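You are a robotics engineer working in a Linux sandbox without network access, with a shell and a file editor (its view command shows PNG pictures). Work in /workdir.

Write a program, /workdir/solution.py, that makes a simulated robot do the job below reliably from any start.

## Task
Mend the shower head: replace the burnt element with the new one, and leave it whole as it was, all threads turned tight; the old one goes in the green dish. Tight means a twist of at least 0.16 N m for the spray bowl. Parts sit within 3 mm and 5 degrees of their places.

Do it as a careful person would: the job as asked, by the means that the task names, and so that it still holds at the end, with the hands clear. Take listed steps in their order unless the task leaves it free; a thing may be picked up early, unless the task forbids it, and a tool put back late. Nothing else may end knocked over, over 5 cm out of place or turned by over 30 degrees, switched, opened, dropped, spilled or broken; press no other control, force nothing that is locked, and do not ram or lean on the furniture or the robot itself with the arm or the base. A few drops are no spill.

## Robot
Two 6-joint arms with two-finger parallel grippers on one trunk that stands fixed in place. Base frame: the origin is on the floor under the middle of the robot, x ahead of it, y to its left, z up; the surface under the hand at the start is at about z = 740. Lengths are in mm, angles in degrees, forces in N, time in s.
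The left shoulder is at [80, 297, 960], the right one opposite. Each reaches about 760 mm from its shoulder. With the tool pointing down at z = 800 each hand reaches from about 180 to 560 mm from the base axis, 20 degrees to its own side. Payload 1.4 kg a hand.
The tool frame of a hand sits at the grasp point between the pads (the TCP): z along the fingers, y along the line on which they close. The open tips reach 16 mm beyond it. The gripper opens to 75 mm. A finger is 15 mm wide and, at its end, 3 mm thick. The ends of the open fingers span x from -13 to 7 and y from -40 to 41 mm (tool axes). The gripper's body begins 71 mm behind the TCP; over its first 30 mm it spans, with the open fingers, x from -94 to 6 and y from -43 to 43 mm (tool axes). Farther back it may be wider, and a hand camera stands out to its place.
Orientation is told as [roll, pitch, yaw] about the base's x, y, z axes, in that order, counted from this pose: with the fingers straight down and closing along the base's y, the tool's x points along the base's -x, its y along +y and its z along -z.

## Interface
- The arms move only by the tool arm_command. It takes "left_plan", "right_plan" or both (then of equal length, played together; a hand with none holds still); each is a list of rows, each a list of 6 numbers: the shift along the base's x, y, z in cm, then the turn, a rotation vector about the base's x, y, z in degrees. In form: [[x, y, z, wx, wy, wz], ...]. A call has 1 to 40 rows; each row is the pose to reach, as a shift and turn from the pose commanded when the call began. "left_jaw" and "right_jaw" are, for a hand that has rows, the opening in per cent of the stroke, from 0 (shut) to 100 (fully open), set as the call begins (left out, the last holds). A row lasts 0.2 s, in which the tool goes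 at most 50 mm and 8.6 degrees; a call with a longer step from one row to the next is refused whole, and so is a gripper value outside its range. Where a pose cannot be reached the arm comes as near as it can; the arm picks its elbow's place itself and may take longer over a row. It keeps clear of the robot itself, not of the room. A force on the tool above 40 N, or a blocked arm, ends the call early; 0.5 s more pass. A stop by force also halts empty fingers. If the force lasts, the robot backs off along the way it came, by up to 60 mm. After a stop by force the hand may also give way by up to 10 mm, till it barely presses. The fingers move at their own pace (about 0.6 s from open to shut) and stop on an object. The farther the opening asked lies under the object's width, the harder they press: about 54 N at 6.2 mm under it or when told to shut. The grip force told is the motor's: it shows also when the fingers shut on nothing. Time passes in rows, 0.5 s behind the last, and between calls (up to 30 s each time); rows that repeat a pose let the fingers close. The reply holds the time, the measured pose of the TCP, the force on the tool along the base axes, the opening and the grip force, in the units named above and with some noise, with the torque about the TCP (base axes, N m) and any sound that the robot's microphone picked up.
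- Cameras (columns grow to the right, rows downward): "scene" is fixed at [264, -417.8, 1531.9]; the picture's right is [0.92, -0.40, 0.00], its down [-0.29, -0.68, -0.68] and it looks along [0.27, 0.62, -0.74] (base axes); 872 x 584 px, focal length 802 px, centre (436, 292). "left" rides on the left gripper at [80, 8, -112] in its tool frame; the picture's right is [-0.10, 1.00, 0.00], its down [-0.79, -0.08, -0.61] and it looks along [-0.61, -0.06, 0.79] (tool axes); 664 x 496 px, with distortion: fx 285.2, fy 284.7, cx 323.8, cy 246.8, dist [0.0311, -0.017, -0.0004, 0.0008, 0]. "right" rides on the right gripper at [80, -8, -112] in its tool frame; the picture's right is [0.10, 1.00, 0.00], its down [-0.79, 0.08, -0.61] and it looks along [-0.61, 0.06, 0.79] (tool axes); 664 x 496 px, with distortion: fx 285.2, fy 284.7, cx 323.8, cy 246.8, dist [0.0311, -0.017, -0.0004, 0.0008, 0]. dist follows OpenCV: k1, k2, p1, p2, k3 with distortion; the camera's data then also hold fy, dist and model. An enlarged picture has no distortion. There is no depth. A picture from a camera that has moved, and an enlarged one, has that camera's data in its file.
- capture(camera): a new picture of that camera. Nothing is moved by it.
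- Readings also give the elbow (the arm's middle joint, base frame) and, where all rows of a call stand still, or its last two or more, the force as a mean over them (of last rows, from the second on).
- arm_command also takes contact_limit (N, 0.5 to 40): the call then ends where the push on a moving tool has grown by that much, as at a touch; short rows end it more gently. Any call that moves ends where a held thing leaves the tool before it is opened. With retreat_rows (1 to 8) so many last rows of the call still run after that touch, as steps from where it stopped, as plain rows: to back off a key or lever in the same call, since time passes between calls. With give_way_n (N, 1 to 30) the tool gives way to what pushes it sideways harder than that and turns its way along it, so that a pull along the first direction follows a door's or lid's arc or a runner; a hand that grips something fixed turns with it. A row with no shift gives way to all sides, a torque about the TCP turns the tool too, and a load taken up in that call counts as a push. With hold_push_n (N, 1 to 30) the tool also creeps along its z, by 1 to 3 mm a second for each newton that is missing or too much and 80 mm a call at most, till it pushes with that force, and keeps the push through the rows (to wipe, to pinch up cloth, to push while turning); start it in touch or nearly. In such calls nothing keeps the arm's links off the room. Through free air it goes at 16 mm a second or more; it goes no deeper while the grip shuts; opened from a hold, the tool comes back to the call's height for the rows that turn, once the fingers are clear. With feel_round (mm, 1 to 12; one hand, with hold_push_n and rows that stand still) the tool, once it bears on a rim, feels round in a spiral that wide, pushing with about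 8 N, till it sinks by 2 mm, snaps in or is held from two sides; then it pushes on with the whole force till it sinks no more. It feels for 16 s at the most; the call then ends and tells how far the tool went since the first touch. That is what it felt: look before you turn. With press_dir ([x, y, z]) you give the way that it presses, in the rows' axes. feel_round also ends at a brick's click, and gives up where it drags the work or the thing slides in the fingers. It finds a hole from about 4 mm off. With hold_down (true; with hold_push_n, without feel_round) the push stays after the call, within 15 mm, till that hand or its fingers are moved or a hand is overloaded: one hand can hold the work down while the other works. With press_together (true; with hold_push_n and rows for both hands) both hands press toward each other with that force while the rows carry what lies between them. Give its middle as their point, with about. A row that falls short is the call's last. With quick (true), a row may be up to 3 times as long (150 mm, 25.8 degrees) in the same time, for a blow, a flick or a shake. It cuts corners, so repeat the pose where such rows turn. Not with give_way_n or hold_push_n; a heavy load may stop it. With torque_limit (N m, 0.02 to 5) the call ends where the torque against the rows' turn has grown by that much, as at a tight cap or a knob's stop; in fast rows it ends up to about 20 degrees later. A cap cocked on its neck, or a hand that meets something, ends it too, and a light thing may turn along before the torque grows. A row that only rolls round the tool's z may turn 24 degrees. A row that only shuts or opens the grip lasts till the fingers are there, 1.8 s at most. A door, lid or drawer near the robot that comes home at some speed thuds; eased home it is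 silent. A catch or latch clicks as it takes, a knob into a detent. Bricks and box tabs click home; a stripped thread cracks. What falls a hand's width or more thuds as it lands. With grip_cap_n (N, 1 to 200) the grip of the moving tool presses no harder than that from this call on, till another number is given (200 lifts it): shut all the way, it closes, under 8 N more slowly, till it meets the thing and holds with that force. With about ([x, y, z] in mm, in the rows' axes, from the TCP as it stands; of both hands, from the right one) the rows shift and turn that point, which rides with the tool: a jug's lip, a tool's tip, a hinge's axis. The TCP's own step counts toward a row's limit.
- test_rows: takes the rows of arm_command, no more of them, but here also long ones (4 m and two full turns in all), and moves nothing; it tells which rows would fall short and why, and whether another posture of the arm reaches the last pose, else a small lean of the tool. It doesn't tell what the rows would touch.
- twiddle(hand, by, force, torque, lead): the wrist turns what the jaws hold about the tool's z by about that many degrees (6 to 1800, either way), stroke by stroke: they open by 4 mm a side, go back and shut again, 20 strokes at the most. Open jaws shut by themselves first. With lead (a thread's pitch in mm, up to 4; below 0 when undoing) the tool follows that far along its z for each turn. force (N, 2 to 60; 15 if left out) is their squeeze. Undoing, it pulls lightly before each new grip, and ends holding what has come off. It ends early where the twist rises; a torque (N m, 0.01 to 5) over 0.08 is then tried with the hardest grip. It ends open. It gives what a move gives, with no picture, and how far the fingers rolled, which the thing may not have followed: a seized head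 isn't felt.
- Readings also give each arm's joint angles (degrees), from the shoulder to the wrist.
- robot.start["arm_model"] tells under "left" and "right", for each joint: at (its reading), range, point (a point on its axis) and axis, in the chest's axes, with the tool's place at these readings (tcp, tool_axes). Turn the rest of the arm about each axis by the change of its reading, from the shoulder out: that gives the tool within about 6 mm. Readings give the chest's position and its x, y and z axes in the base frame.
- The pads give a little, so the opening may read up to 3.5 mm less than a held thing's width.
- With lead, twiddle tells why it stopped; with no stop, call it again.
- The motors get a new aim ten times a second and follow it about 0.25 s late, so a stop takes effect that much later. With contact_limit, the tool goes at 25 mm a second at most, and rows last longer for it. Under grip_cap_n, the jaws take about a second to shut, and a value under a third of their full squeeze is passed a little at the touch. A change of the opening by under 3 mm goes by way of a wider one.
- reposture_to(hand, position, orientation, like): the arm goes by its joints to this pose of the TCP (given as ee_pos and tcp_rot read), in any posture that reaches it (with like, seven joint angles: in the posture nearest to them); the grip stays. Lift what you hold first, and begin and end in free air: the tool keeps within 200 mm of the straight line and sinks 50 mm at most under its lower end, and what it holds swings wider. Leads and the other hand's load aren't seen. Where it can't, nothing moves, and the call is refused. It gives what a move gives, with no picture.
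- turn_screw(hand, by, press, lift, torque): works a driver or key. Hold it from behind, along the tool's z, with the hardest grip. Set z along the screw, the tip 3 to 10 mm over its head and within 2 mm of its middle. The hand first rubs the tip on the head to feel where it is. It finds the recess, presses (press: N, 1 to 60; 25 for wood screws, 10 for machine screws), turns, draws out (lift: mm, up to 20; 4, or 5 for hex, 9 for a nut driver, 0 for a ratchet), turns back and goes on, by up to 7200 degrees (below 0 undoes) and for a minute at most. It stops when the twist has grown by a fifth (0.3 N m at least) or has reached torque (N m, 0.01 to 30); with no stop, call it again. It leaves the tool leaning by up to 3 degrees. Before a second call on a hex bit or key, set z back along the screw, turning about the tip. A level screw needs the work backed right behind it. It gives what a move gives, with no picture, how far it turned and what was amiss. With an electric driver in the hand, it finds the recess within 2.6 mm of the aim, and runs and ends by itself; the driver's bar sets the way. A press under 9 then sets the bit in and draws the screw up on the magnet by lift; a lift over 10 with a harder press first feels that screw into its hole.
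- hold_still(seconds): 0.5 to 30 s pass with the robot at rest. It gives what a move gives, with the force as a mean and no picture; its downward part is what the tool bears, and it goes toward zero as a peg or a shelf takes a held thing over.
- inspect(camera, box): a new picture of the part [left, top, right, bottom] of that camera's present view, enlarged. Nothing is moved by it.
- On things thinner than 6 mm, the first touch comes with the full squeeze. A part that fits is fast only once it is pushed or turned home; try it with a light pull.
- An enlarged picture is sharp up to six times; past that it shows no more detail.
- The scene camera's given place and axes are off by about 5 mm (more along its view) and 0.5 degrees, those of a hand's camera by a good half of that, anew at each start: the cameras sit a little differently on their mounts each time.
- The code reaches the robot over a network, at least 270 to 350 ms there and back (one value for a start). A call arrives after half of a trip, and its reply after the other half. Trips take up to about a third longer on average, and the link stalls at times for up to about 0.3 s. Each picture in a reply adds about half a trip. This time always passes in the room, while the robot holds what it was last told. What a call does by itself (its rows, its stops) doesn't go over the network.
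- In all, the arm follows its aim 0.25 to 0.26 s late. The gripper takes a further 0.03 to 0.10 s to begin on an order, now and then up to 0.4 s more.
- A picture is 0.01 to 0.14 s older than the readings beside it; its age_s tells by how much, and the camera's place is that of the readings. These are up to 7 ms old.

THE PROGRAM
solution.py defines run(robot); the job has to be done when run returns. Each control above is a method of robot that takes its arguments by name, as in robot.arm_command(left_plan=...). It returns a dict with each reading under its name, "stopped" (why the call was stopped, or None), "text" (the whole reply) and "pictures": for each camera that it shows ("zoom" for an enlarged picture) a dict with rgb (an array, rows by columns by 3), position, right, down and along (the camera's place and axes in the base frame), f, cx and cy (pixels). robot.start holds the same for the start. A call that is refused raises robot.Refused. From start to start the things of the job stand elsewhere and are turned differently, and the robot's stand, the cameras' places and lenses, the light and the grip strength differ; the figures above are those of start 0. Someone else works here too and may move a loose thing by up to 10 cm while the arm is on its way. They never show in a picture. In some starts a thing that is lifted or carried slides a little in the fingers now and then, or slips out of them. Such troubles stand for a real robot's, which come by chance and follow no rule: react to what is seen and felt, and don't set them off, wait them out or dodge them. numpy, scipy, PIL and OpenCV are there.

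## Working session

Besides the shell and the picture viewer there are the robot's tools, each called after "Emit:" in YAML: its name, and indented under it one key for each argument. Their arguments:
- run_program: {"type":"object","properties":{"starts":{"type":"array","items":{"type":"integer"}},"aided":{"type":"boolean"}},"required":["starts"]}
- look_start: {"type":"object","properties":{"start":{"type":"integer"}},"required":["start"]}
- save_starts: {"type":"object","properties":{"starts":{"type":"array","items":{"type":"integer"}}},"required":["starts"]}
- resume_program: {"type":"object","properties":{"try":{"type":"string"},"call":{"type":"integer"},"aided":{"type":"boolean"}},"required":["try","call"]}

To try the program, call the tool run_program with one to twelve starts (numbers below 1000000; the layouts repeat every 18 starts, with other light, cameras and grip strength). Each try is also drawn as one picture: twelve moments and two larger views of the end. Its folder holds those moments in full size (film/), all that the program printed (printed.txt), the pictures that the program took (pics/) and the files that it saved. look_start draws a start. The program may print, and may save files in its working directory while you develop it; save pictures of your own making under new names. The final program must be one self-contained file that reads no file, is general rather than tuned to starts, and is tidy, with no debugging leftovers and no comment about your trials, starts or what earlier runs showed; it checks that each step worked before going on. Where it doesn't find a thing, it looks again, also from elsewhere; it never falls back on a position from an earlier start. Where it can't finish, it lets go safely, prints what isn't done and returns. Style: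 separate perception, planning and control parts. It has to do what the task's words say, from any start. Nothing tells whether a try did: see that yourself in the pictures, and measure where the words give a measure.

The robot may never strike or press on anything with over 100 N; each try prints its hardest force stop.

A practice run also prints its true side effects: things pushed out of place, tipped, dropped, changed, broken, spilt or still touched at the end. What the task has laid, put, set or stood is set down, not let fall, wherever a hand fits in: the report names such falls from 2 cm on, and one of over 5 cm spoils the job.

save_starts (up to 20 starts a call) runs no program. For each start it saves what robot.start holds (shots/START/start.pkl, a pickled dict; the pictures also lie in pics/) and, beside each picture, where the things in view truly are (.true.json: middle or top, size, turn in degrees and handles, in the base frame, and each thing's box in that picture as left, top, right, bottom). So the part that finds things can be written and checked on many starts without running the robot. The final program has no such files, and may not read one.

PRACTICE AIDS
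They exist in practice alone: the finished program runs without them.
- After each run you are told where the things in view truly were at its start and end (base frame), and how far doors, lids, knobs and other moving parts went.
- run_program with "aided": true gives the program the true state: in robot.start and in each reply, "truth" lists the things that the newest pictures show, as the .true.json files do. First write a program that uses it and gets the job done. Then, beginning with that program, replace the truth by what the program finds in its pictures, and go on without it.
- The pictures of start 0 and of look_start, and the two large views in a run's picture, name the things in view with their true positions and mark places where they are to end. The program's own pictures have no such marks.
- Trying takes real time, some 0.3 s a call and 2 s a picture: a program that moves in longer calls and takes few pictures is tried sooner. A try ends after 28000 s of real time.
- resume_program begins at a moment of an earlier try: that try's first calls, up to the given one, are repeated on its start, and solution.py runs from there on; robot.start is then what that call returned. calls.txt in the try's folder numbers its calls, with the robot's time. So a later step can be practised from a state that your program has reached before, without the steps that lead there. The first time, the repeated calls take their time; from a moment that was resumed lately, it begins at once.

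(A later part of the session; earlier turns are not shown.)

```bash
cd /workdir; cat src/g_bench.py
```

```text
# ======================================================================================
# Handling: finding, taking and putting down parts
# ======================================================================================

Grasp = namedtuple("Grasp", "yaw lean hold aside", defaults=(None, None, 0.0))
LOW_LEAN = 54.0                        # from which the hand's camera sees under what is held


class Part:
    """A part: its shape and colour, how it is held, and where it was last seen."""

    def __init__(self, name, shape, colour=None, hold=0.0, width=0.0, lean=30.0, force=40.0):
        self.name, self.shape, self.colour = name, shape, colour
        self.hold, self.width, self.lean, self.force = hold, width, lean, force
        self.place, self.missing = None, False

    @property
    def middle(self):
        return self.place.at(Z * self.shape.height / 2)

    @property
    def opening(self):
        return min(self.width + (16 if self.place.lying else 24), FULL_OPENING)

    @property
    def taken_by_rim(self):
        return self.place.upturned and 2 * self.shape.radius > FULL_OPENING

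    def lose(self, last_place):
        self.place, self.missing = last_place, True

    def tool(self, grasp, lift=0.0):
        """The tool pose of a grasp, whose yaw and lean count as if the part were first set straight.

        For a lying part the yaw counts from the heading of its top.
        """
        point = self.place.at(Z * (grasp.hold or self.hold))
        pose = grasp_pose(point, grasp.yaw + self.place.lying * heading(self.place.axis), grasp.lean or self.lean)
        pose = pose @ Pose(Y * grasp.aside)
        if self.place.tilt > 8:
            pose = pose.turned(swing(Z, self.place.upward), point)
        return pose.shifted(Z * (lift + self.place.lying * (2 + 12 * abs(pose.R[2, 1]))))

    def grasps(self, side, any_way):
        """The grasps to choose from; unless `any_way`, those with which it can be held upright."""
        yaws = yaws_around(side, self.place.p)
        if self.place.upturned:
            rim = self.taken_by_rim * (self.shape.radius - BOWL_WALL / 2)
            return [Grasp(yaw, LOW_LEAN, self.shape.height - self.hold, aside) for yaw in yaws for aside in (-rim, rim)]
        if not self.place.lying:
            return [Grasp(yaw, lean) for yaw in yaws for lean in np.arange(self.lean, 61, 6)]
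        if not any_way:
            return [Grasp(yaw, LOW_LEAN) for yaw in (0, -10, 10, -20, 20)]
        return [Grasp(yaw, lean + slant, hold) for yaw, lean in ((0, 90), (180, -90))
                for slant in (-15, 0, 15, 30, 45) for hold in (self.hold, self.shape.height / 2)]


class Bench:
    """Both hands and what they know of the work board."""

    def __init__(self, robot):
        self.rig = Rig(robot)
        self.hands = self.left, self.right = Hand(self.rig, "left"), Hand(self.rig, "right")
        self.scene = SceneCamera(self.rig)
        self.housing = Part("housing", HOUSING)
        self.bowl = Part("spray bowl", BOWL, is_blue, hold=69.5, width=33, lean=32)
        self.chamber = Part("chamber", CHAMBER, is_dull, hold=38, width=53, force=30)
        self.burnt = Part("burnt element", ELEMENT, is_dull, hold=38, width=31, force=45)
        self.new = Part("new element", ELEMENT, is_red, hold=38, width=31, lean=LOW_LEAN, force=45)
        self.parts = [self.bowl, self.chamber, self.burnt, self.new]
        self.dish = None
        self.clutter = []

    # ---- what is where

    def unheld(self):
        return [part for part in self.parts if part.place and part not in (self.left.load, self.right.load)]

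    def obstacles(self, *without):
        housing = self.housing.place
        if housing is None:
            return Obstacles([(*WORK_AREA.mean(0), BOARD_TOP + 115, 600)])
        posts = [(*housing.p[:2], BOARD_TOP + RIM, 53)] + [(*point[:2], BOARD_TOP + 12, 25) for point in self.clutter]
        posts += [(*housing.at([x, y, 0])[:2], BOARD_TOP + 33, radius) for x, y, radius in CRADLE]
        if self.dish and self.dish not in without:
            posts += [(*self.dish.at([x, y, 0])[:2], BOARD_TOP + 22, 34) for x in (-28, 28) for y in (-28, 28)]
        for part in self.unheld():
            if part not in without:
                droop = part.shape.radius * np.hypot(*part.place.axis[:2])
                posts += [(*(part.place.at(Z * h) + Z * droop), part.shape.radius) for h in (0, part.shape.height)]
        return Obstacles(posts, housing)

    def from_housing(self, point):
        return np.linalg.norm(flat(point - self.housing.place.p))

    def at_housing(self, part):
        return self.from_housing(part.middle) < 45

    def board_spots(self, xs, ys):
        """Points of the board, given from the housing."""
        return [flat(self.housing.place.at([x, y, 0])) + Z * BOARD_TOP for x in xs for y in ys]

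    def note_head(self, housing):
        """Notes the place of the closed shower head and of what is in it."""
        self.housing.place = housing
        self.chamber.place, self.burnt.place = housing.shifted(Z * FLOOR), housing.shifted(Z * ELEMENT_SEAT)

    def adopt(self, housing):
        """Notes where the left hand finds the head, and moves along what was seen from afar."""
        offset = flat(housing.p - self.housing.place.p)
        self.scene.offset += offset
        self.dish, self.new.place = self.dish.shifted(offset), self.new.place.shifted(offset)
        self.clutter = [point + offset for point in self.clutter]
        self.note_head(housing)

    # ---- searching

    def rest(self, hand):
        outward = 1 if hand is self.left else -1
        goal = Pose([165, 500 * outward, 960], attitude(60 * outward, 5))
        hand.tilt = np.eye(3)
        if hand.load is None and np.linalg.norm(hand.pose.p - goal.p) > 30:
            hand.travel(goal, self.obstacles(), FULL_OPENING)

    def hover(self, hand, point, distance):
        """Brings a hand's camera to where it looks down on a point."""
        goal, obstacles = viewpoint(hand.side, point, distance), self.obstacles()
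        hand.travel(goal.shifted(Z * max(obstacles.lift(hand.body.pegs(goal), HEADROOM), 0)), obstacles)

    def views(self):
        """Cameras to search with, from one place after another."""
        for hand in self.hands:
            self.rest(hand)
        yield self.scene
        for hand, y in ((self.left, 340), (self.left, 130), (self.right, -90), (self.right, 60)):
            if hand.load is None:
                self.hover(hand, np.array([470.0, y, BOARD_TOP]), 340)
                yield hand
                self.rest(hand)
        yield self.scene

    def find_shower_head(self):
        for camera in self.views():
            wide = camera.look()
            for knob in patches(wide, is_blue, BOARD_TOP + 102, 120)[:3]:
                guess = Pose([*knob[:2], BOARD_TOP + BOWL_SEAT])
                view = camera.look(guess.at(Z * 20), 125)
                fit = locate(view, BOWL, guess, 45)
                handle = find_handle(view, fit.pose) if fit.share > 0.4 else None
                if handle is not None:
                    self.bowl.place = Pose(at_height(view, fit.pose, BOWL, guess.p[2] + BOWL.height / 2).p)
                    self.note_head(Pose(self.bowl.place.p - Z * BOWL_SEAT, turn(Z * handle)))
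                    low, high = BOARD_SPAN + [[30, 30], [-30, -30]]
                    wood = ((point, self.housing.place.local(point)[:2])
                            for point in patches(wide, is_wood, BOARD_TOP + 8, 400))
                    self.clutter = [point for point, at in wood
                                    if np.all((at > low) & (at < high)) and np.linalg.norm(at) > 125]
                    return
        raise Trouble("the shower head isn't to be seen")

    def see_dish(self, camera):
        """Looks for the dish: near its last place if it has one, then anywhere."""
        view = camera.look()
        for near in ([self.dish.p] if self.dish else []) + patches(view, is_green, BOARD_TOP + 16, 1500)[:2]:
            fit = find_dish(view, near, 130)
            if fit.share > 0.45:
                self.dish = fit.pose
                return True
        return False

    def camera_on_dish(self):
        for camera in self.views():
            if self.see_dish(camera):
                return camera
        raise Trouble("the green dish isn't to be seen")

    def grounded(self, view, pose, shape):
        """A pose found in a picture, moved along the line of sight onto the housing or else the board."""
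        on_board, on_housing = (at_height(view, pose, shape, BOARD_TOP + rise + shape.middle_height(pose.axis))
                                for rise in (0, BOWL_SEAT))
        return on_housing if self.from_housing(on_housing.at(Z * shape.height / 2)) < 45 else on_board

    def hunt(self, part):
        """Searches the whole board and the housing for a part, however it has come to rest."""
        spots = self.board_spots(range(-180, 181, 60), range(-360, 361, 60))
        seat = flat(self.housing.place.p) + Z * (BOARD_TOP + BOWL_SEAT)
        for camera in self.views():
            best = Fit(None)
            for spot in likely_spots(camera.look(), part.shape, part.colour, spots)[:4] + [seat]:
                if best.share < 0.72:
                    view = camera.look(spot + Z * part.shape.height / 2, part.shape.height + 25)
                    fit = fit_resting(view, part.shape, part.colour, spot)
                    best = better(best, Fit(self.grounded(view, fit.pose, part.shape), fit.share))
            if best.share > 0.6:
                part.place, part.missing = best.pose, False
                return
        raise Trouble(f"the {part.name} isn't to be seen")

    def find(self, part):
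        if part.missing or part.place is None:
            self.hunt(part)
        return part

    # ---- looking closely

    def close_look(self, hand, part, guess, reach, sway):
        """Fits a part's shape in an enlarged picture of the place where it should be."""
        view = hand.look(guess.at(Z * part.shape.height * 0.55), 1.3 * max(part.shape.radius, 26) + reach)
        fit = locate(view, part.shape, hand.held if hand.load is part else guess, reach, sway=sway)
        if part is self.bowl:
            return sharpened(view, fit)
        return fit if hand.load is part else right_way_round(view, part.shape, fit)

    def sight(self, hand, part, reach=8.0):
        """Looks at a part near its last place and notes where it is."""
        for wider in (0, 20):
            fit = self.close_look(hand, part, part.place, reach + wider, (20.0, 5.0, 0.01))
            if fit.share > 0.45:
                break
        else:
            part.missing = True
            raise Lost(f"the {part.name} isn't where it was")
        believed, part.place = part.place, hand.level(fit.pose)[0] if fit.pose.tilt < 8 else fit.pose
        if part.place.axis @ believed.axis < 0:
            raise Trouble(f"the {part.name} lies the other way round")

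    def check_grip(self, hand):
        """Looks at the held part and notes how it sits in the fingers; tells whether it could be seen."""
        best = Fit(None)
        for reach in (8.0, 24.0):
            if best.share < 0.62:
                fit = self.close_look(hand, hand.load, hand.held, reach, (10.0, 10.0, 0.01))
                best = better(best, Fit(hand.pose.inverse() @ fit.pose, fit.share))
        if best.share > 0.4:
            hand.grip = best.pose
        return best.share > 0.4

    # ---- taking

    def best_grasp(self, hand, part, limit=None, any_way=False):
        """The easiest grasp and its merit; `limit` caps the merit of a tool pose."""
        inside = [other for other in self.unheld() if np.linalg.norm(flat(other.middle - part.middle)) < 25]
        body, obstacles = Body(part.opening), self.obstacles(part, *inside)
        plans = []
        for grasp in part.grasps(hand.side, any_way):
            tool = part.tool(grasp)
            merit = min(ease(hand.side, [tool, tool.shifted(Z * 50)], body, obstacles), limit(tool) if limit else 99)
            awkward = (abs(tool_yaw(hand.side, tool) - bearing(hand.side, tool.p)) / 200 + 10 * abs(tool.R[2, 1])
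                       + angle_between(tool.axis, -Z) / 40)
            plans.append((merit - awkward, grasp, merit))
        return max(plans, key=lambda plan: plan[0])[1:]

    def home_in(self, hand, part, grasp, lift=0.0, within=1.5, opening=None):
        """Brings the open fingers to a part, or over it, by sight."""
        for attempt in range(5):
            goal = part.tool(grasp, lift)
            if attempt and np.linalg.norm(goal.p - hand.pose.p) < within + 0.2 * attempt:
                return
            hand.hop(goal, opening=opening)
            if hand.reading("wrist_force")[2] > 12:
                hand.shift(Z * 20)
            self.sight(hand, part)

    def reach_for(self, hand, part, grasp):
        """Comes from afar to just over a part."""
        hand.travel(part.tool(grasp, 45), self.obstacles(), FULL_OPENING)
        self.sight(hand, part, 48)
        self.home_in(hand, part, grasp, 22, 3.0, part.opening)

    def come_to(self, hand, part, limit=None, any_way=False):
        """Brings the open fingers round a part; one that lies badly for this is first moved aside."""
        grasp, merit = self.best_grasp(hand, self.find(part), limit, any_way)
        if part.place.upturned or merit < 0 and (part.place.lying or not self.at_housing(part)):
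            merits = {other: self.best_grasp(other, part, any_way=True)[1] for other in self.hands}
            mover = hand if merits[hand] > 0 else max(merits, key=merits.get)
            if part.place.upturned or merits[mover] > merit + 2:
                self.move_aside(mover, part, hand)
                grasp, _ = self.best_grasp(hand, part, limit, any_way)
        self.reach_for(hand, part, grasp)
        self.home_in(hand, part, grasp)

    def take(self, hand, part):
        hand.close(part.force)
        if hand.width < 1 or abs(hand.width - (BOWL_WALL if part.taken_by_rim else part.width)) > 5:
            self.let_go(hand, part)
            part.lose(part.place)
            raise Lost(f"the fingers missed the {part.name}")
        hand.load, hand.grip, hand.grip_width = part, hand.pose.inverse() @ part.place, hand.width

    def stand_up(self, hand):
        """Lifts a part that was taken lying and turns it upright."""
        if hand.held.lying:
            obstacles = self.obstacles()
            goal = hand.holding(hand.standing_on(hand.held.p + Z * 25, bearing(hand.side, hand.held.p)))
            hand.travel(goal.shifted(Z * max(obstacles.lift(hand.body.pegs(goal), HEADROOM), 0)), obstacles)

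    def fetch(self, hand, part, limit=None):
        """Takes a part, wherever it is, and holds it upright."""
        if hand.load is not part:
            self.come_to(hand, part, limit)
            self.take(hand, part)
        self.stand_up(hand)

    # ---- putting down

    def let_go(self, hand, part, lift=30.0):
        hand.open(part.opening)
        hand.shift(lift * (-hand.pose.axis if part.place.lying else Z), STEADY)

    def parking_place(self, hand, taker):
        """Where to stand the hand's load, out of the way of the work and in reach of `taker`."""
        part, obstacles = hand.load, self.obstacles()

        def merit(spot):
            tools = {side: grasp_pose(spot + Z * part.hold, bearing(side, spot), part.lean)
                     for side in (hand.side, taker.side)}
            away = self.from_housing(spot)
            return (min(obstacles.clearance(load_pegs(part.shape, Pose(spot))) - 55, 0)
                    + min(away - part.shape.radius - 192, 0) - away / 20
                    + min(35, *(joint_margin(side, tool) for side, tool in tools.items()))
                    + min(obstacles.clearance(hand.body.pegs(tools[hand.side])), 30))
        spot = max(self.board_spots(range(-40, 161, 20), range(-280, 281, 20)), key=merit)
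        return hand.standing_on(spot, bearing(hand.side, spot))

    def laying_place(self, hand, taker):
        """Where to lay the hand's load so that `taker` can take it and stand it up."""
        part, obstacles = hand.load, self.obstacles()
        body, trial = Body(part.width + 16), copy.copy(part)

        def merit(place):
            trial.place = place
            taking = ease(taker.side, [trial.tool(Grasp(0, LOW_LEAN), lift) for lift in (0, 50)], body, obstacles)
            laying = ease(hand.side, [hand.holding(place).shifted(Z * lift) for lift in (0, 40)], body, obstacles)
            return min(taking, laying) - np.linalg.norm(place.p - hand.held.p) / 120
        spots = [spot for spot in self.board_spots(range(-70, 141, 30), range(-300, 301, 30))
                 if obstacles.clearance(np.array([[*spot, max(part.shape.radius, 25)]])) > 20]
        return max((hand.lying_on(spot, yaw) for spot in spots for yaw in yaws_around(hand.side, spot)[::3]), key=merit)

    def put_down(self, hand, place):
        """Sets the held part down at a pose and lets go."""
        part = hand.load
        hand.travel(hand.holding(place).shifted(Z * HEADROOM), self.obstacles())
        if self.check_grip(hand):
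            hand.follow([hand.holding(place).shifted(Z * 12)], pace=GENTLE)
        hand.press(2, 3.6)
        part.place = hand.held
        self.let_go(hand, part)
        self.sight(hand, part, 12)

    def put_aside(self, hand, taker):
        """Stands the load aside, or lays it there if it is an element or isn't upright."""
        laid = hand.held.tilt > 50 or hand.load.shape is ELEMENT
        self.put_down(hand, (self.laying_place if laid else self.parking_place)(hand, taker))
        if hand is not taker:
            self.rest(hand)

    def move_aside(self, mover, part, taker):
        """Takes a part in whatever way is easiest and puts it where `taker` gets at it."""
        if mover is not taker:
            self.rest(taker)
        grasp, _ = self.best_grasp(mover, part, any_way=True)
        self.reach_for(mover, part, grasp)
        self.home_in(mover, part, grasp)
        self.take(mover, part)
        self.put_aside(mover, taker)
```

```bash
cd /workdir; sed -n 1,290p src/h_job.py
```

```text
# ======================================================================================
# The job
# ======================================================================================

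STROKE = 120.0                                       # what the hand turns the bowl by at a time
FULL_THREAD = 360 * THREAD_LENGTH / THREAD_PITCH
SNUG = 0.5                                           # N m as read, the joints' friction included
PULL = 28.0                                          # what draws an element clear of the socket
TRIES = 8


class Job(Bench):
    """The steps of the repair. Each can be begun again from wherever it went wrong."""

    def __init__(self, robot):
        super().__init__(robot)
        self.watched = None              # the housing as the right camera sees it
        self.undone = 0.0                # how far the bowl is turned from tight
        self.bowl_spin = self.chamber_spin = None
        self.latched = True              # whether the socket's catch holds an element

    def prepare(self):
        self.find_shower_head()
        self.camera_on_dish()
        self.hunt(self.new)
        for hand in self.hands:
            self.rest(hand)
            hand.calibrate()

    # ---- the right camera's view of the thread

    def watch(self):
        """Brings the right camera to where it sees the side of the housing, and finds it there."""
        hand, place = self.right, self.housing.place
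        yaw = bearing(hand.side, place.p) + 20
        hand.travel(Pose(place.p + turn(Z * yaw) @ [-220, 0, 246], attitude(yaw, 36)), self.obstacles(), opening=0)
        top, height = (BOWL, self.thread_height()) if self.at_housing(self.bowl) else (CHAMBER, FLOOR)
        for reach in (100, 10):
            fit = locate(hand.look(place.at(Z * 45), 75 + reach), HOUSING_SIDE.topped(top, height), place, reach)
            place, = hand.level(fit.pose)
        if fit.share < 0.35:
            raise Trouble("the right camera can't make out the housing")
        self.watched = place

    def thread_height(self):
        return BOWL_SEAT + THREAD_PITCH * min(self.undone, FULL_THREAD) / 360

    def see_joint(self, height, reach=8.0):
        """The bowl's pose in the housing, where it is expected at a height, by the right camera."""
        view = self.right.look(self.watched.at(Z * (height + 60) / 2), (height + 60) / 2 + 25 + reach)
        bowl = sharpened(view, locate(view, BOWL, Pose(self.watched.p + Z * height), reach))
        if bowl.share < 0.3:
            raise Trouble("the right camera can't make out the spray bowl")
        housing = locate(view, HOUSING_SIDE, self.watched, reach, [(BOWL, bowl.pose)], sway=(1.5, 0.3, 0.01))
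        return housing.pose.inverse() @ bowl.pose

    def bowl_height(self, expected, reach=8.0):
        """How high the bowl sits on the housing. Both share an axis, which settles their distance."""
        seen = self.see_joint(expected, reach).p
        sight = self.watched.local((self.right.pose @ self.right.eye).p)
        return seen[2] - sight[2] * (seen[:2] @ sight[:2]) / (sight[:2] @ sight[:2])

    # ---- turning the bowl

    def stroke_yaws(self):
        """The yaws, from first to last in the undoing sense, over which the hand turns the bowl."""
        yaws = yaws_around("left", self.housing.place.p)
        knob = self.housing.place.at(Z * (BOWL_SEAT + self.bowl.hold + 10))
        margins = np.array([joint_margin("left", grasp_pose(knob, yaw, self.bowl.lean)) for yaw in yaws])
        count = int(STROKE / 5) + 1
        first = int(np.argmax([margins[k:k + count].min() for k in range(len(yaws) - count + 1)]))
        return np.linspace(yaws[first], yaws[first] + STROKE, 5)

    def swing_to(self, yaw):
        """Lets go of the knob and swings the hand round it, lifted clear."""
        hand, lift = self.left, 10
        if hand.load:
            self.bowl.place, lift = hand.held.turned(swing(hand.held.axis, Z), hand.pose.at(PAD)), 26
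            hand.open(self.bowl.opening)
        lifted = hand.pose.shifted(Z * lift)
        arc = [lifted.turned(turn(Z * a), lifted.at(PAD)) for a in np.linspace(0, yaw - hand.yaw, 20)]
        hand.hop(self.bowl.tool(Grasp(yaw), 18), [lifted], arc, pace=(8.0, BRISK[1]))
        self.sight(hand, self.bowl, 10)

    def rehearse(self, yaws):
        """Swings the open hand round the knob; returns the commands that keep it truly centred."""
        hand, way = self.left, []
        self.home_in(hand, self.bowl, Grasp(yaws[0]), 14, 3.0)
        aim = hand.pose
        for k, yaw in enumerate(yaws):
            if k:
                arc = [aim.turned(turn(Z * a), aim.at(PAD)) for a in np.linspace(0, yaw - yaws[k - 1], 7)]
                hand.follow(arc, origin=aim)
                aim = arc[-1]
                self.sight(hand, self.bowl, 10)
            wanted = self.bowl.tool(Grasp(yaw), 14)
            way.append(Pose(aim.p + wanted.p - hand.pose.p, wanted.R @ hand.pose.R.T @ aim.R))
        return way

    def grip_knob(self, yaw):
        self.swing_to(yaw)
        self.home_in(self.left, self.bowl, Grasp(yaw), within=2.0)
        self.take(self.left, self.bowl)

    def strokes(self, sense):
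        """Turns the bowl stroke by stroke (sense 1 undoes); tells after each whether it met resistance."""
        hand, yaws = self.left, self.stroke_yaws()[::sense]
        if hand.load or abs(hand.yaw - yaws[0]) > 10:
            self.swing_to(yaws[0])
        way = self.rehearse(yaws)
        for _ in range(int(2 * FULL_THREAD / STROKE)):
            self.grip_knob(yaws[0])
            before, limit = hand.yaw, 0.25 if sense < 0 else 0.45 if self.undone > STROKE / 2 else 2.0
            stop = hand.turn_along(way, sense * THREAD_PITCH * STROKE / 360, torque_limit=limit)
            self.undone += hand.yaw - before
            yield stop is not None

    def comes_off(self):
        """Lifts the held bowl a little; if the housing comes along, sets it down again."""
        self.left.shift(Z * 20)
        if self.bowl_height(BOWL_SEAT + THREAD_LENGTH + 10, 14) > BOWL_SEAT + THREAD_LENGTH + 4:
            self.undone = FULL_THREAD
            return True
        self.left.shift(-Z * 20)
        return False

    def unscrew(self):
        hand, bowl = self.left, self.bowl
        self.watch()
        if self.undone >= FULL_THREAD:
            self.fetch(hand, bowl)
            if self.comes_off():
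                return
        else:
            self.reach_for(hand, bowl, Grasp(self.stroke_yaws()[0]))
        if self.bowl_spin is None:
            self.bowl_spin = bowl.place.yaw + FULL_THREAD
            self.adopt(Pose(bowl.place.p - Z * BOWL_SEAT, self.housing.place.R))
        for resisted in self.strokes(1):
            if self.undone > FULL_THREAD - resisted * STROKE and self.comes_off():
                return
        raise Trouble("the spray bowl doesn't come off")

    # ---- taking apart

    def park(self, part, lift):
        """Stands a part aside, lifted clear of what is in the housing, unless it already stands aside."""
        hand = self.left
        if (hand.load is part or self.find(part).place.tilt > 8
                or self.from_housing(part.middle) < part.shape.radius + 130):
            self.fetch(hand, part)
            if self.from_housing(hand.held.p) < 45:
                hand.shift(Z * lift)
            self.put_aside(hand, hand)

    def on_thread(self):
        """Whether the bowl stands straight on the housing, with no hand on it."""
        return self.left.load is None and self.at_housing(self.find(self.bowl)) and self.bowl.place.tilt < 8

    def remove_bowl(self):
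        if self.on_thread():
            self.unscrew()
        self.park(self.bowl, 42)
        self.rest(self.right)

    def remove_chamber(self):
        if self.chamber_spin is None:
            self.chamber_spin = self.chamber.place.yaw
        self.park(self.chamber, 66)

    def see_in_housing(self, hand, part, reach=5.0):
        """Looks at a part and at the housing under it; returns the part's pose in the housing."""
        if hand.load is part:
            if not self.check_grip(hand):
                raise Trouble(f"the {part.name} can't be made out in the fingers")
            part.place = hand.held
        else:
            self.sight(hand, part)
        if part is self.bowl:
            seen = self.see_joint(self.housing.place.local(part.place.p)[2], reach + 5)
            axes = self.housing.place.R
            part.place, = hand.level(part.place, true_axis=axes @ seen.axis)
            self.housing.place = Pose(part.place.p - axes @ seen.p, axes)
            return seen
        view = hand.look(self.housing.place.at(Z * SOCKET_TOP), 50 + reach)
        others = [(part.shape, part.place)]
        if part is self.chamber:
            others.append((ELEMENT, self.housing.place.shifted(Z * ELEMENT_SEAT)))
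        fit = locate(view, HOUSING, self.housing.place, reach, others)
        if fit.share < 0.4:
            raise Trouble("the housing can't be made out")
        self.housing.place, part.place = hand.level(fit.pose, part.place)
        return self.housing.place.inverse() @ part.place

    def brace_yaw(self, hand):
        return bearing(hand.side, self.housing.place.p) + (12 if hand is self.right else -12)

    def brace(self, hand):
        """Holds the housing down with the shut fingers laid on its rim."""
        yaw, housing = self.brace_yaw(hand), copy.copy(self.housing)
        axes = attitude(yaw, 50, 90 if hand is self.right else -90)

        def over_rim(lift):
            tip = housing.place.at(Z * (RIM + lift)) - 38 * turn(Z * yaw) @ X
            return Pose(tip - axes @ Z * FINGERTIP, axes)
        hand.travel(over_rim(60), self.obstacles(), opening=0)
        for lift, reach in ((22, 55), (6, 8)):
            self.sight(hand, housing, reach)
            hand.hop(over_rim(lift), pace=STEADY)
        hand.press(10, 3.0, hold_down=True)

    def catch_holds(self):
        """Whether the socket holds an element: its catch snaps as it takes and pops as it lets go."""
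        for sound in re.findall("snap|pop", self.rig.listen()):
            self.latched = sound == "snap"
        return self.latched

    def housing_follows(self, hand):
        """Looks whether the housing has come up with the lifted element; if so, sets it down again."""
        self.housing.place = Pose(hand.held.p - Z * (ELEMENT_SEAT + PULL / 2), self.housing.place.R)
        seen = self.see_in_housing(hand, hand.load, PULL).p
        self.latched = seen[2] < SOCKET_TOP + 2 and np.hypot(*seen[:2]) < 8
        if self.latched:
            hand.shift(-Z * PULL)
            self.housing.place = Pose(hand.held.p - Z * ELEMENT_SEAT, self.housing.place.R)
        return self.latched

    def pulling_hands(self):
        """The hand that pulls the burnt element, the one that braces, and what keeps them apart."""
        plans = []
        for hand, helper, sense in ((self.left, self.right, -1), (self.right, self.left, 1)):
            def apart(tool, hand=hand, helper=helper, sense=sense):
                return sense * (tool_yaw(hand.side, tool) - self.brace_yaw(helper)) - 74
            grasp, merit = self.best_grasp(hand, self.burnt, apart)
            grip = self.burnt.tool(grasp).inverse() @ self.burnt.place
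            plans.append((min(merit, self.into_dish(hand, grip)[0] - 2), hand, helper, apart))
        return max(plans, key=lambda plan: plan[0])[1:]

    def pull_burnt(self):
        hand, helper, apart = self.pulling_hands()
        self.rest(hand)
        self.brace(helper)
        self.fetch(hand, self.burnt, apart)
        hand.shift(Z * PULL)
        if self.catch_holds() and self.housing_follows(hand):
            raise Trouble("the burnt element doesn't come out")
        hand.shift(Z * 10)
        helper.back_off()
        self.rest(helper)

    def into_dish(self, hand, grip):
        """The merit and the tool pose of the best way to set the burnt element into the dish.

        It can't stand on its pins, so it goes in slanting, with room to lie down across the
        middle; where the dish juts out over the board's edge, it goes on the board's side.
        """
        at = self.housing.place.local(self.dish.p)[:2]
        inward = np.clip(np.clip(at, BOARD_SPAN[0] + 30, BOARD_SPAN[1] - 30) - at, -12, 12)
        middle = self.dish.p + self.housing.place.R @ [*inward, 0]
        body, obstacles, plans = Body(self.burnt.opening), self.obstacles(self.burnt, self.dish), []
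        for yaw, lean, roll in itertools.product((-20, 0, 20), range(12, 55, 6), (-40, -20, 0, 20, 40)):
            tool = Pose(R=attitude(bearing(hand.side, middle) + yaw, lean, roll))
            place = tool @ grip
            foot = middle - 0.8 * min(place.tilt, 28) * unit(flat(place.axis))
            tool = tool.shifted(foot - place.p + Z * (place.p[2] - load_pegs(ELEMENT, place)[:, 2].min()))
            merit = ease(hand.side, [tool.shifted(Z * lift) for lift in (0, 45)], body, obstacles)
            neat = (min(place.tilt, 30) / 8 - max(np.linalg.norm(foot - self.dish.p) - 26, 0)
                    - (abs(yaw) + abs(roll)) / 40)
            plans.append((merit > 0, merit + neat, merit, tool))
        return max(plans, key=lambda plan: plan[:2])[2:]

    def get_over_dish(self, hand):
        """Finds the dish with the hand's own camera."""
        for _ in range(4):
            aimed = self.dish
            self.hover(hand, aimed.p, 250)
            if not self.see_dish(hand):
                self.see_dish(self.scene)
            elif np.linalg.norm(self.dish.p - aimed.p) < 45:
                return
        raise Trouble("the green dish isn't to be seen")

    def lay_in_dish(self, hand):
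        self.get_over_dish(hand)
        self.check_grip(hand)
        merit, tool = self.into_dish(hand, hand.grip)
        if merit < 0:
            self.put_aside(hand, self.left if hand is self.right else self.right)
```

```bash
cd /workdir; sed -n 291,560p src/h_job.py; cat build.py; cat dev/lostbowl.py; cat dev/full.py
```

```text
            raise Trouble("the dish is out of this hand's reach")
        hand.travel(tool.shifted(Z * 24), self.obstacles())
        hand.press(2, 3.6)
        self.burnt.place = hand.held
        self.let_go(hand, self.burnt, 50)

    def burnt_in_dish(self):
        """Looks into the dish; if the burnt element isn't there, looks where else it is."""
        if dish_filled(self.camera_on_dish().look(self.dish.p, 90), self.dish):
            self.burnt.place, self.burnt.missing = Pose(self.dish.p), False
            return True
        self.hunt(self.burnt)
        return np.abs(self.dish.local(self.burnt.middle)[:2]).max() < 45

    def discard_burnt(self):
        burnt = self.burnt
        if self.catch_holds():
            self.pull_burnt()
        elif burnt in self.unheld():
            if self.burnt_in_dish():
                return
            grip = grasp_pose(Z * burnt.hold, 0, burnt.lean).inverse()
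            hand = self.left if self.into_dish(self.left, grip)[0] > 3 else self.right
            self.come_to(hand, burnt, any_way=True)
            self.take(hand, burnt)
        self.lay_in_dish(self.left if self.left.load else self.right)
        if not self.burnt_in_dish():
            raise Trouble("the burnt element isn't in the dish")

    # ---- putting together

    def carry_over(self, hand, top, yaw):
        """Carries the held part, upright, to over the housing, whose contents end at `top`."""
        place = hand.standing_on(self.housing.place.at(Z * (top + HEADROOM)), yaw)
        hand.travel(hand.holding(place), self.obstacles())

    def line_up(self, hand, height, within, spin=None, reach=5.0):
        """Brings the held part over the housing's middle by sight, upright and with a given spin."""
        for attempt in range(8):
            seen = self.see_in_housing(hand, hand.load, 5.0 if attempt else reach)
            twist = 0.0 if spin is None else wrap(spin - seen.yaw)
            slack = 1 + 0.15 * attempt
            foot = self.housing.place.at(Z * height)
            if abs(twist) > 1.2 * slack or seen.tilt > 2.0 * slack:
                hand.hop(hand.holding(hand.standing_on(foot, hand.yaw + twist)))
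            elif np.hypot(*seen.p[:2]) > within * slack or abs(seen.p[2] - height) > 2.5 * slack:
                hand.hop(hand.pose.shifted(foot - hand.held.p))
            else:
                return

    def plugging(self, hand, grip):
        """The merit and the spin of the easier way to plug in the element, held with a grip."""
        obstacles, body = self.obstacles(self.new), Body(self.new.opening)
        return max((ease(hand.side, [self.housing.place @ Pose(Z * h, turn(Z * spin)) @ grip.inverse()
                                     for h in (ELEMENT_SEAT, 65)], body, obstacles), spin) for spin in (0, 180))

    def see_pins(self, hand):
        """Notes how the new element's pins are turned; tells whether they could be seen."""
        new = self.new
        pins = fit_pins(hand.look(new.place.at(Z * PIN_LENGTH), 25), hand.held if hand.load else new.place)
        if pins.share > 0.4:
            new.place, hand.grip = pins.pose, hand.pose.inverse() @ pins.pose
        return pins.share > 0.4

    def take_new(self, hand):
        """Takes the new element so that the wrist can turn its pins to the socket's holes."""
        new = self.new
        self.come_to(hand, new)

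        def pluggable(tool):
            return self.plugging(hand, tool.inverse() @ new.place)[0]
        if self.see_pins(hand) and pluggable(hand.pose) < 7:
            grasp, merit = self.best_grasp(hand, new, pluggable)
            if merit > pluggable(hand.pose) + 1:
                hand.shift(Z * 22)
                self.home_in(hand, new, grasp, 22, 3.0)
                self.home_in(hand, new, grasp)
        self.take(hand, new)

    def clicks_in(self, hand, twist):
        """Lowers the new element's pins onto the holes, and presses it home if they go in."""
        self.line_up(hand, SOCKET_TOP + 3, 0.7, self.plugging(hand, hand.grip)[1] + twist)
        hand.shift(hand.downward(0.1) * (self.housing.place.local(hand.held.p)[2] - SOCKET_TOP + 3.5))
        hand.press(4, 1.8, slant=0.2)
        if self.catch_holds():
            return True
        if self.see_in_housing(hand, self.new).p[2] > SOCKET_TOP - 3.2:
            hand.shift(Z * 10)
            return False
        hand.press(7, 2.0, slant=0.2)
        if self.catch_holds():
            return True
        hand.shift(Z * PULL)
        return self.housing_follows(hand)

    def take_afresh(self, hand):
        self.put_aside(hand, hand)
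        raise Trouble("the new element sits badly in the fingers")

    def insert_new(self):
        hand, new = self.left, self.new
        if self.catch_holds():
            return
        if hand.load is None:
            self.take_new(hand)
        elif not self.check_grip(hand) or angle_between(hand.grip.axis, -Z) > LOW_LEAN + 9:
            self.take_afresh(hand)
        self.stand_up(hand)
        spin = self.plugging(hand, hand.grip)[1]
        self.carry_over(hand, RIM, hand.yaw + wrap(self.housing.place.yaw + spin - hand.held.yaw))
        self.line_up(hand, 60, 4.0, reach=30)
        if not self.see_pins(hand):
            self.take_afresh(hand)
        self.housing.place = fit_holes(hand.look(self.housing.place.at(Z * SOCKET_TOP), 28), self.housing.place)
        if not any(self.clicks_in(hand, twist) for twist in (-0.5, -3.5, 2.5, -6.5, 5.5)):
            raise Trouble("the new element doesn't click in")
        new.place, new.missing = hand.held, False
        self.let_go(hand, new)
        if not (self.seated(hand, new, ELEMENT_SEAT) and self.catch_holds()):
            raise Trouble("the new element doesn't sit right")

    def seated(self, hand, part, height):
        seen = self.see_in_housing(hand, part, 8)
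        return np.linalg.norm(seen.p - Z * height) < 3 and seen.tilt < 4

    def check_catch(self):
        if not self.catch_holds():
            self.new.missing = True
            raise Trouble("the new element has come out of its socket")

    def refit_chamber(self):
        hand, chamber = self.left, self.chamber
        if not self.catch_holds():
            self.park(chamber, 66)
            self.insert_new()
        self.fetch(hand, chamber)
        ahead = bearing(hand.side, self.housing.place.p)
        yaw = hand.yaw + wrap(self.chamber_spin - hand.held.yaw)
        self.carry_over(hand, ELEMENT_SEAT + ELEMENT.height, yaw if abs(yaw - ahead) < 60 else ahead)
        self.check_catch()
        self.line_up(hand, 92, 3.0, reach=25)
        self.line_up(hand, SOCKET_TOP + 4, 0.9)
        hand.press(3, 2.0)
        self.check_catch()
        if self.see_in_housing(hand, chamber).p[2] > FLOOR + 2.5:
            hand.shift(Z * 60)
            raise Trouble("the chamber doesn't go down over the socket")
        self.let_go(hand, chamber)
        if not self.seated(hand, chamber, FLOOR):
            raise Trouble("the chamber doesn't sit right")

    def seat_bowl(self):
        """Sets the bowl on the thread, turned as it was when it came off, and starts it with a light push."""
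        hand, bowl = self.left, self.bowl
        end, _, middle, *_ = self.stroke_yaws()
        self.watch()
        wanted = middle - wrap(self.bowl_spin - bowl.place.yaw)
        self.fetch(hand, bowl, lambda tool: 12 - min(abs(wrap(tool_yaw(hand.side, tool) - wanted)), 30) / 8)
        yaw = middle + wrap(hand.yaw + self.bowl_spin - hand.held.yaw - middle, NOZZLE_PERIOD)
        self.carry_over(hand, FLOOR + CHAMBER.height, yaw)
        self.line_up(hand, 98, 8.0, reach=20)
        hand.hop(hand.holding(hand.standing_on(self.housing.place.at(Z * 58), yaw)))
        self.line_up(hand, 51, 1.0)
        hand.press(3, 2.0)
        if self.see_in_housing(hand, bowl).p[2] > self.thread_height() + 2.5:
            hand.shift(Z * 20)
            raise Trouble("the spray bowl doesn't go down onto the thread")
        before, axis = hand.yaw, hand.held.p
        hand.follow([hand.pose.turned(turn(Z * a), axis) for a in np.linspace(0, end - before, 15)], **hand.pushing(3))
        self.undone += hand.yaw - before
        if np.linalg.norm(self.see_joint(self.thread_height()).p - Z * self.thread_height()) > 2 and self.comes_off():
            raise Trouble("the thread hasn't taken")

    def snug(self):
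        """Twists the bowl on in small steps till it is well tight."""
        hand, yaws = self.left, self.stroke_yaws()
        if hand.yaw < yaws[1]:
            self.grip_knob(yaws[2])
        for _ in range(9):
            before = hand.yaw
            hand.follow([hand.pose.turned(turn(-Z * 2.5), hand.pose.at(PAD))], pace=GENTLE)
            self.undone += hand.yaw - before
            if hand.reading("torque")[2] > SNUG:
                return True
        return False

    def refit_bowl(self):
        hand, bowl = self.left, self.bowl
        if self.on_thread() and self.undone < FULL_THREAD - STROKE:
            self.watch()
            self.reach_for(hand, bowl, Grasp(self.stroke_yaws()[-1]))
        else:
            if hand.load or self.at_housing(bowl) or bowl.place.tilt > 8:
                self.undone = FULL_THREAD
                self.remove_bowl()
            self.seat_bowl()
        for resisted in self.strokes(-1):
            if resisted or self.undone < FULL_THREAD / 2:
                height = self.bowl_height(self.thread_height())
                if height > max(self.thread_height() + 3, BOWL_SEAT + THREAD_LENGTH - 1.5):
                    self.undone = FULL_THREAD
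                    raise Trouble("the thread hasn't taken")
                if resisted and height < BOWL_SEAT + 1.5 and self.snug():
                    break
        else:
            raise Trouble("the spray bowl doesn't get tight")
        bowl.place = hand.held
        self.let_go(hand, bowl, 45)

    # ---- running the steps

    def free_hands(self):
        """After a mishap: lets go of what the housing holds fast and takes the empty hands away."""
        for hand in self.hands:
            part = hand.load
            if part is None:
                if hand.pose.p[2] < BOARD_TOP + 140:
                    hand.back_off()
            elif self.from_housing(hand.held.p) < 45 and self.housing.place.local(hand.held.p)[2] < RIM + 3:
                if part is self.bowl or (part.shape is ELEMENT and self.catch_holds()):
                    part.place = hand.held
                    self.let_go(hand, part)
        for hand in self.hands[::-1]:
            self.rest(hand)

    def attempt(self, step):
        for number in range(TRIES):
            try:
                if number:
                    self.free_hands()
                step()
                return True
            except Trouble as trouble:
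                print(f"Trouble: {trouble}")
        return False

    def withdraw(self):
        """Puts down whatever is still held and takes both hands away."""
        for hand in self.hands:
            if hand.load:
                self.put_aside(hand, hand)
            self.rest(hand)

    def work(self):
        steps = [(self.prepare, "finding the parts"),
                 (self.remove_bowl, "taking off the spray bowl"),
                 (self.remove_chamber, "taking out the chamber"),
                 (self.discard_burnt, "putting the burnt element in the dish"),
                 (self.insert_new, "plugging in the new element"),
                 (self.refit_chamber, "putting back the chamber"),
                 (self.refit_bowl, "screwing the spray bowl on tight")]
        left_over = [words for _, words in itertools.dropwhile(lambda step: self.attempt(step[0]), steps)]
        if left_over:
            self.attempt(self.free_hands)
        if not self.attempt(self.withdraw):
            left_over.append("taking the hands away")
        print(f"Not done: {', '.join(left_over)}." if left_over else "The shower head is mended.")


def run(robot):
    Job(robot).work()
"""build.py [driver.py [state file]] : concatenates the sources into solution.py"""
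import sys,glob
s=''.join(open(f).read() for f in sorted(glob.glob('/workdir/src/*.py')))
if len(sys.argv)>1:
    s+=open('/workdir/dev/trace.py').read()
    if len(sys.argv)>2: s+='STATE='+open(sys.argv[2]).read()+'\n'
    s+=open(sys.argv[1]).read()
open('/workdir/solution.py','w').write(s); compile(s,'solution.py','exec')
_att=Job.attempt
def _attempt(self,step):
    print(f'##### {step.__name__} t={self.rig.robot.t} undone={self.undone:.0f}')
    r=_att(self,step)
    if r and step.__name__ not in('withdraw','free_hands') and CHECK: checkpoint(self,step.__name__)
    return r
Job.attempt=_attempt
def _wrap(cls,name,show=None):
    f=getattr(cls,name)
    def g(self,*a,**k):
        r=f(self,*a,**k)
        if show: print('   ',name,show(self,r,*a,**k))
        return r
    g.__name__=name; setattr(cls,name,g)
_wrap(Job,'see_in_housing',lambda s,r,h,p,*a,**k:(p.name,r.p,r.axis[:2]*57.3,round(r.yaw,1),tr(p.name,'housing')))
_wrap(Job,'bowl_height',lambda s,r,*a:(round(r,1),round(s.undone),tr('bowl','housing')))
_wrap(Job,'best_grasp',lambda s,r,h,p,*a,**k:(h.side,p.name,r))
_wrap(Job,'hunt',lambda s,r,p:(p.name,p.middle,p.place.axis*57.3,tr(p.name)))
_wrap(Job,'see_dish',lambda s,r,c:(r,s.dish and s.dish.p,tr('green dish')))
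_wrap(Job,'take',lambda s,r,h,p:(p.name,round(s.undone),tr(p.name)))
_wrap(Job,'put_down',lambda s,r,h,p:(p.p,tr('')))
_fr=fit_resting
def fit_resting(view,shape,colour,spot):
    f=_fr(view,shape,colour,spot)
    print(f"      resting {_name(shape)} at {spot} p={f.pose.p} tilt={f.pose.axis*57.3} share={f.share:.2f} n={f.count:.0f}")
    if DRAW: _draw(view,shape,f.pose,(),'resting')
    return f
_fd=find_dish
def find_dish(*a):
    f=_fd(*a); print('      dish',f.pose and f.pose.p,round(float(f.share),2)); return f
_df=dish_filled
def dish_filled(view,dish):
    span = np.arange(-46, 47, 2.0)
    tone = view.sample(view.tone, view.project(dish.at([[x, y, 16] for x in span for y in span])))
    r=_df(view,dish); print('      filled',r,round(float(np.mean((tone[:, 0] > tone[:, 1] - 0.03) & (tone[:, 1] < 4.9))),3)); tr('burnt','green'); return r
_wrap(Job,'into_dish',lambda s,r,h,g:(h.side,round(r[0],1),round((r[1]@g).tilt),(r[1]@g).p-s.dish.p))
CHECK=True
def run(robot):
    j=restore(robot,STATE); j.undone=FULL_THREAD; j.bowl_spin=0.0; j.bowl.missing=True
    j.attempt(j.remove_bowl)
    j.attempt(j.withdraw)
_att=Job.attempt
def _attempt(self,step):
    print(f'##### {step.__name__} t={self.rig.robot.t} undone={self.undone:.0f}')
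    r=_att(self,step)
    if r and step.__name__ not in('withdraw','free_hands') and CHECK: checkpoint(self,step.__name__)
    return r
Job.attempt=_attempt
def _wrap(cls,name,show=None):
    f=getattr(cls,name)
    def g(self,*a,**k):
        r=f(self,*a,**k)
        if show: print('   ',name,show(self,r,*a,**k))
        return r
    g.__name__=name; setattr(cls,name,g)
_wrap(Job,'see_in_housing',lambda s,r,h,p,*a,**k:(p.name,r.p,r.axis[:2]*57.3,round(r.yaw,1),tr(p.name,'housing')))
_wrap(Job,'bowl_height',lambda s,r,*a:(round(r,1),round(s.undone),tr('bowl','housing')))
_wrap(Job,'best_grasp',lambda s,r,h,p,*a,**k:(h.side,p.name,r))
_wrap(Job,'hunt',lambda s,r,p:(p.name,p.middle,p.place.axis*57.3,tr(p.name)))
_wrap(Job,'see_dish',lambda s,r,c:(r,s.dish and s.dish.p,tr('green dish')))
_wrap(Job,'take',lambda s,r,h,p:(p.name,round(s.undone),tr(p.name)))
_wrap(Job,'put_down',lambda s,r,h,p:(p.p,tr('')))
_fr=fit_resting
def fit_resting(view,shape,colour,spot):
    f=_fr(view,shape,colour,spot)
    print(f"      resting {_name(shape)} at {spot} p={f.pose.p} tilt={f.pose.axis*57.3} share={f.share:.2f} n={f.count:.0f}")
    if DRAW: _draw(view,shape,f.pose,(),'resting')
    return f
_fd=find_dish
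def find_dish(*a):
    f=_fd(*a); print('      dish',f.pose and f.pose.p,round(float(f.share),2)); return f
_df=dish_filled
def dish_filled(view,dish):
    span = np.arange(-46, 47, 2.0)
    tone = view.sample(view.tone, view.project(dish.at([[x, y, 16] for x in span for y in span])))
    r=_df(view,dish); print('      filled',r,round(float(np.mean((tone[:, 0] > tone[:, 1] - 0.03) & (tone[:, 1] < 4.9))),3)); tr('burnt','green'); return r
_wrap(Job,'into_dish',lambda s,r,h,g:(h.side,round(r[0],1),round((r[1]@g).tilt),(r[1]@g).p-s.dish.p))
CHECK=True
def run(robot):
    if 'STATE' in globals():
        j=restore(robot,STATE); names=['prepare','remove_bowl','remove_chamber','discard_burnt','insert_new','refit_chamber','refit_bowl']
        for n in names[names.index(STATE['tag'])+1:]:
            if not j.attempt(getattr(j,n)): print('GAVE UP'); break
        j.attempt(j.withdraw)
    else: Job(Tracer(robot)).work()
```

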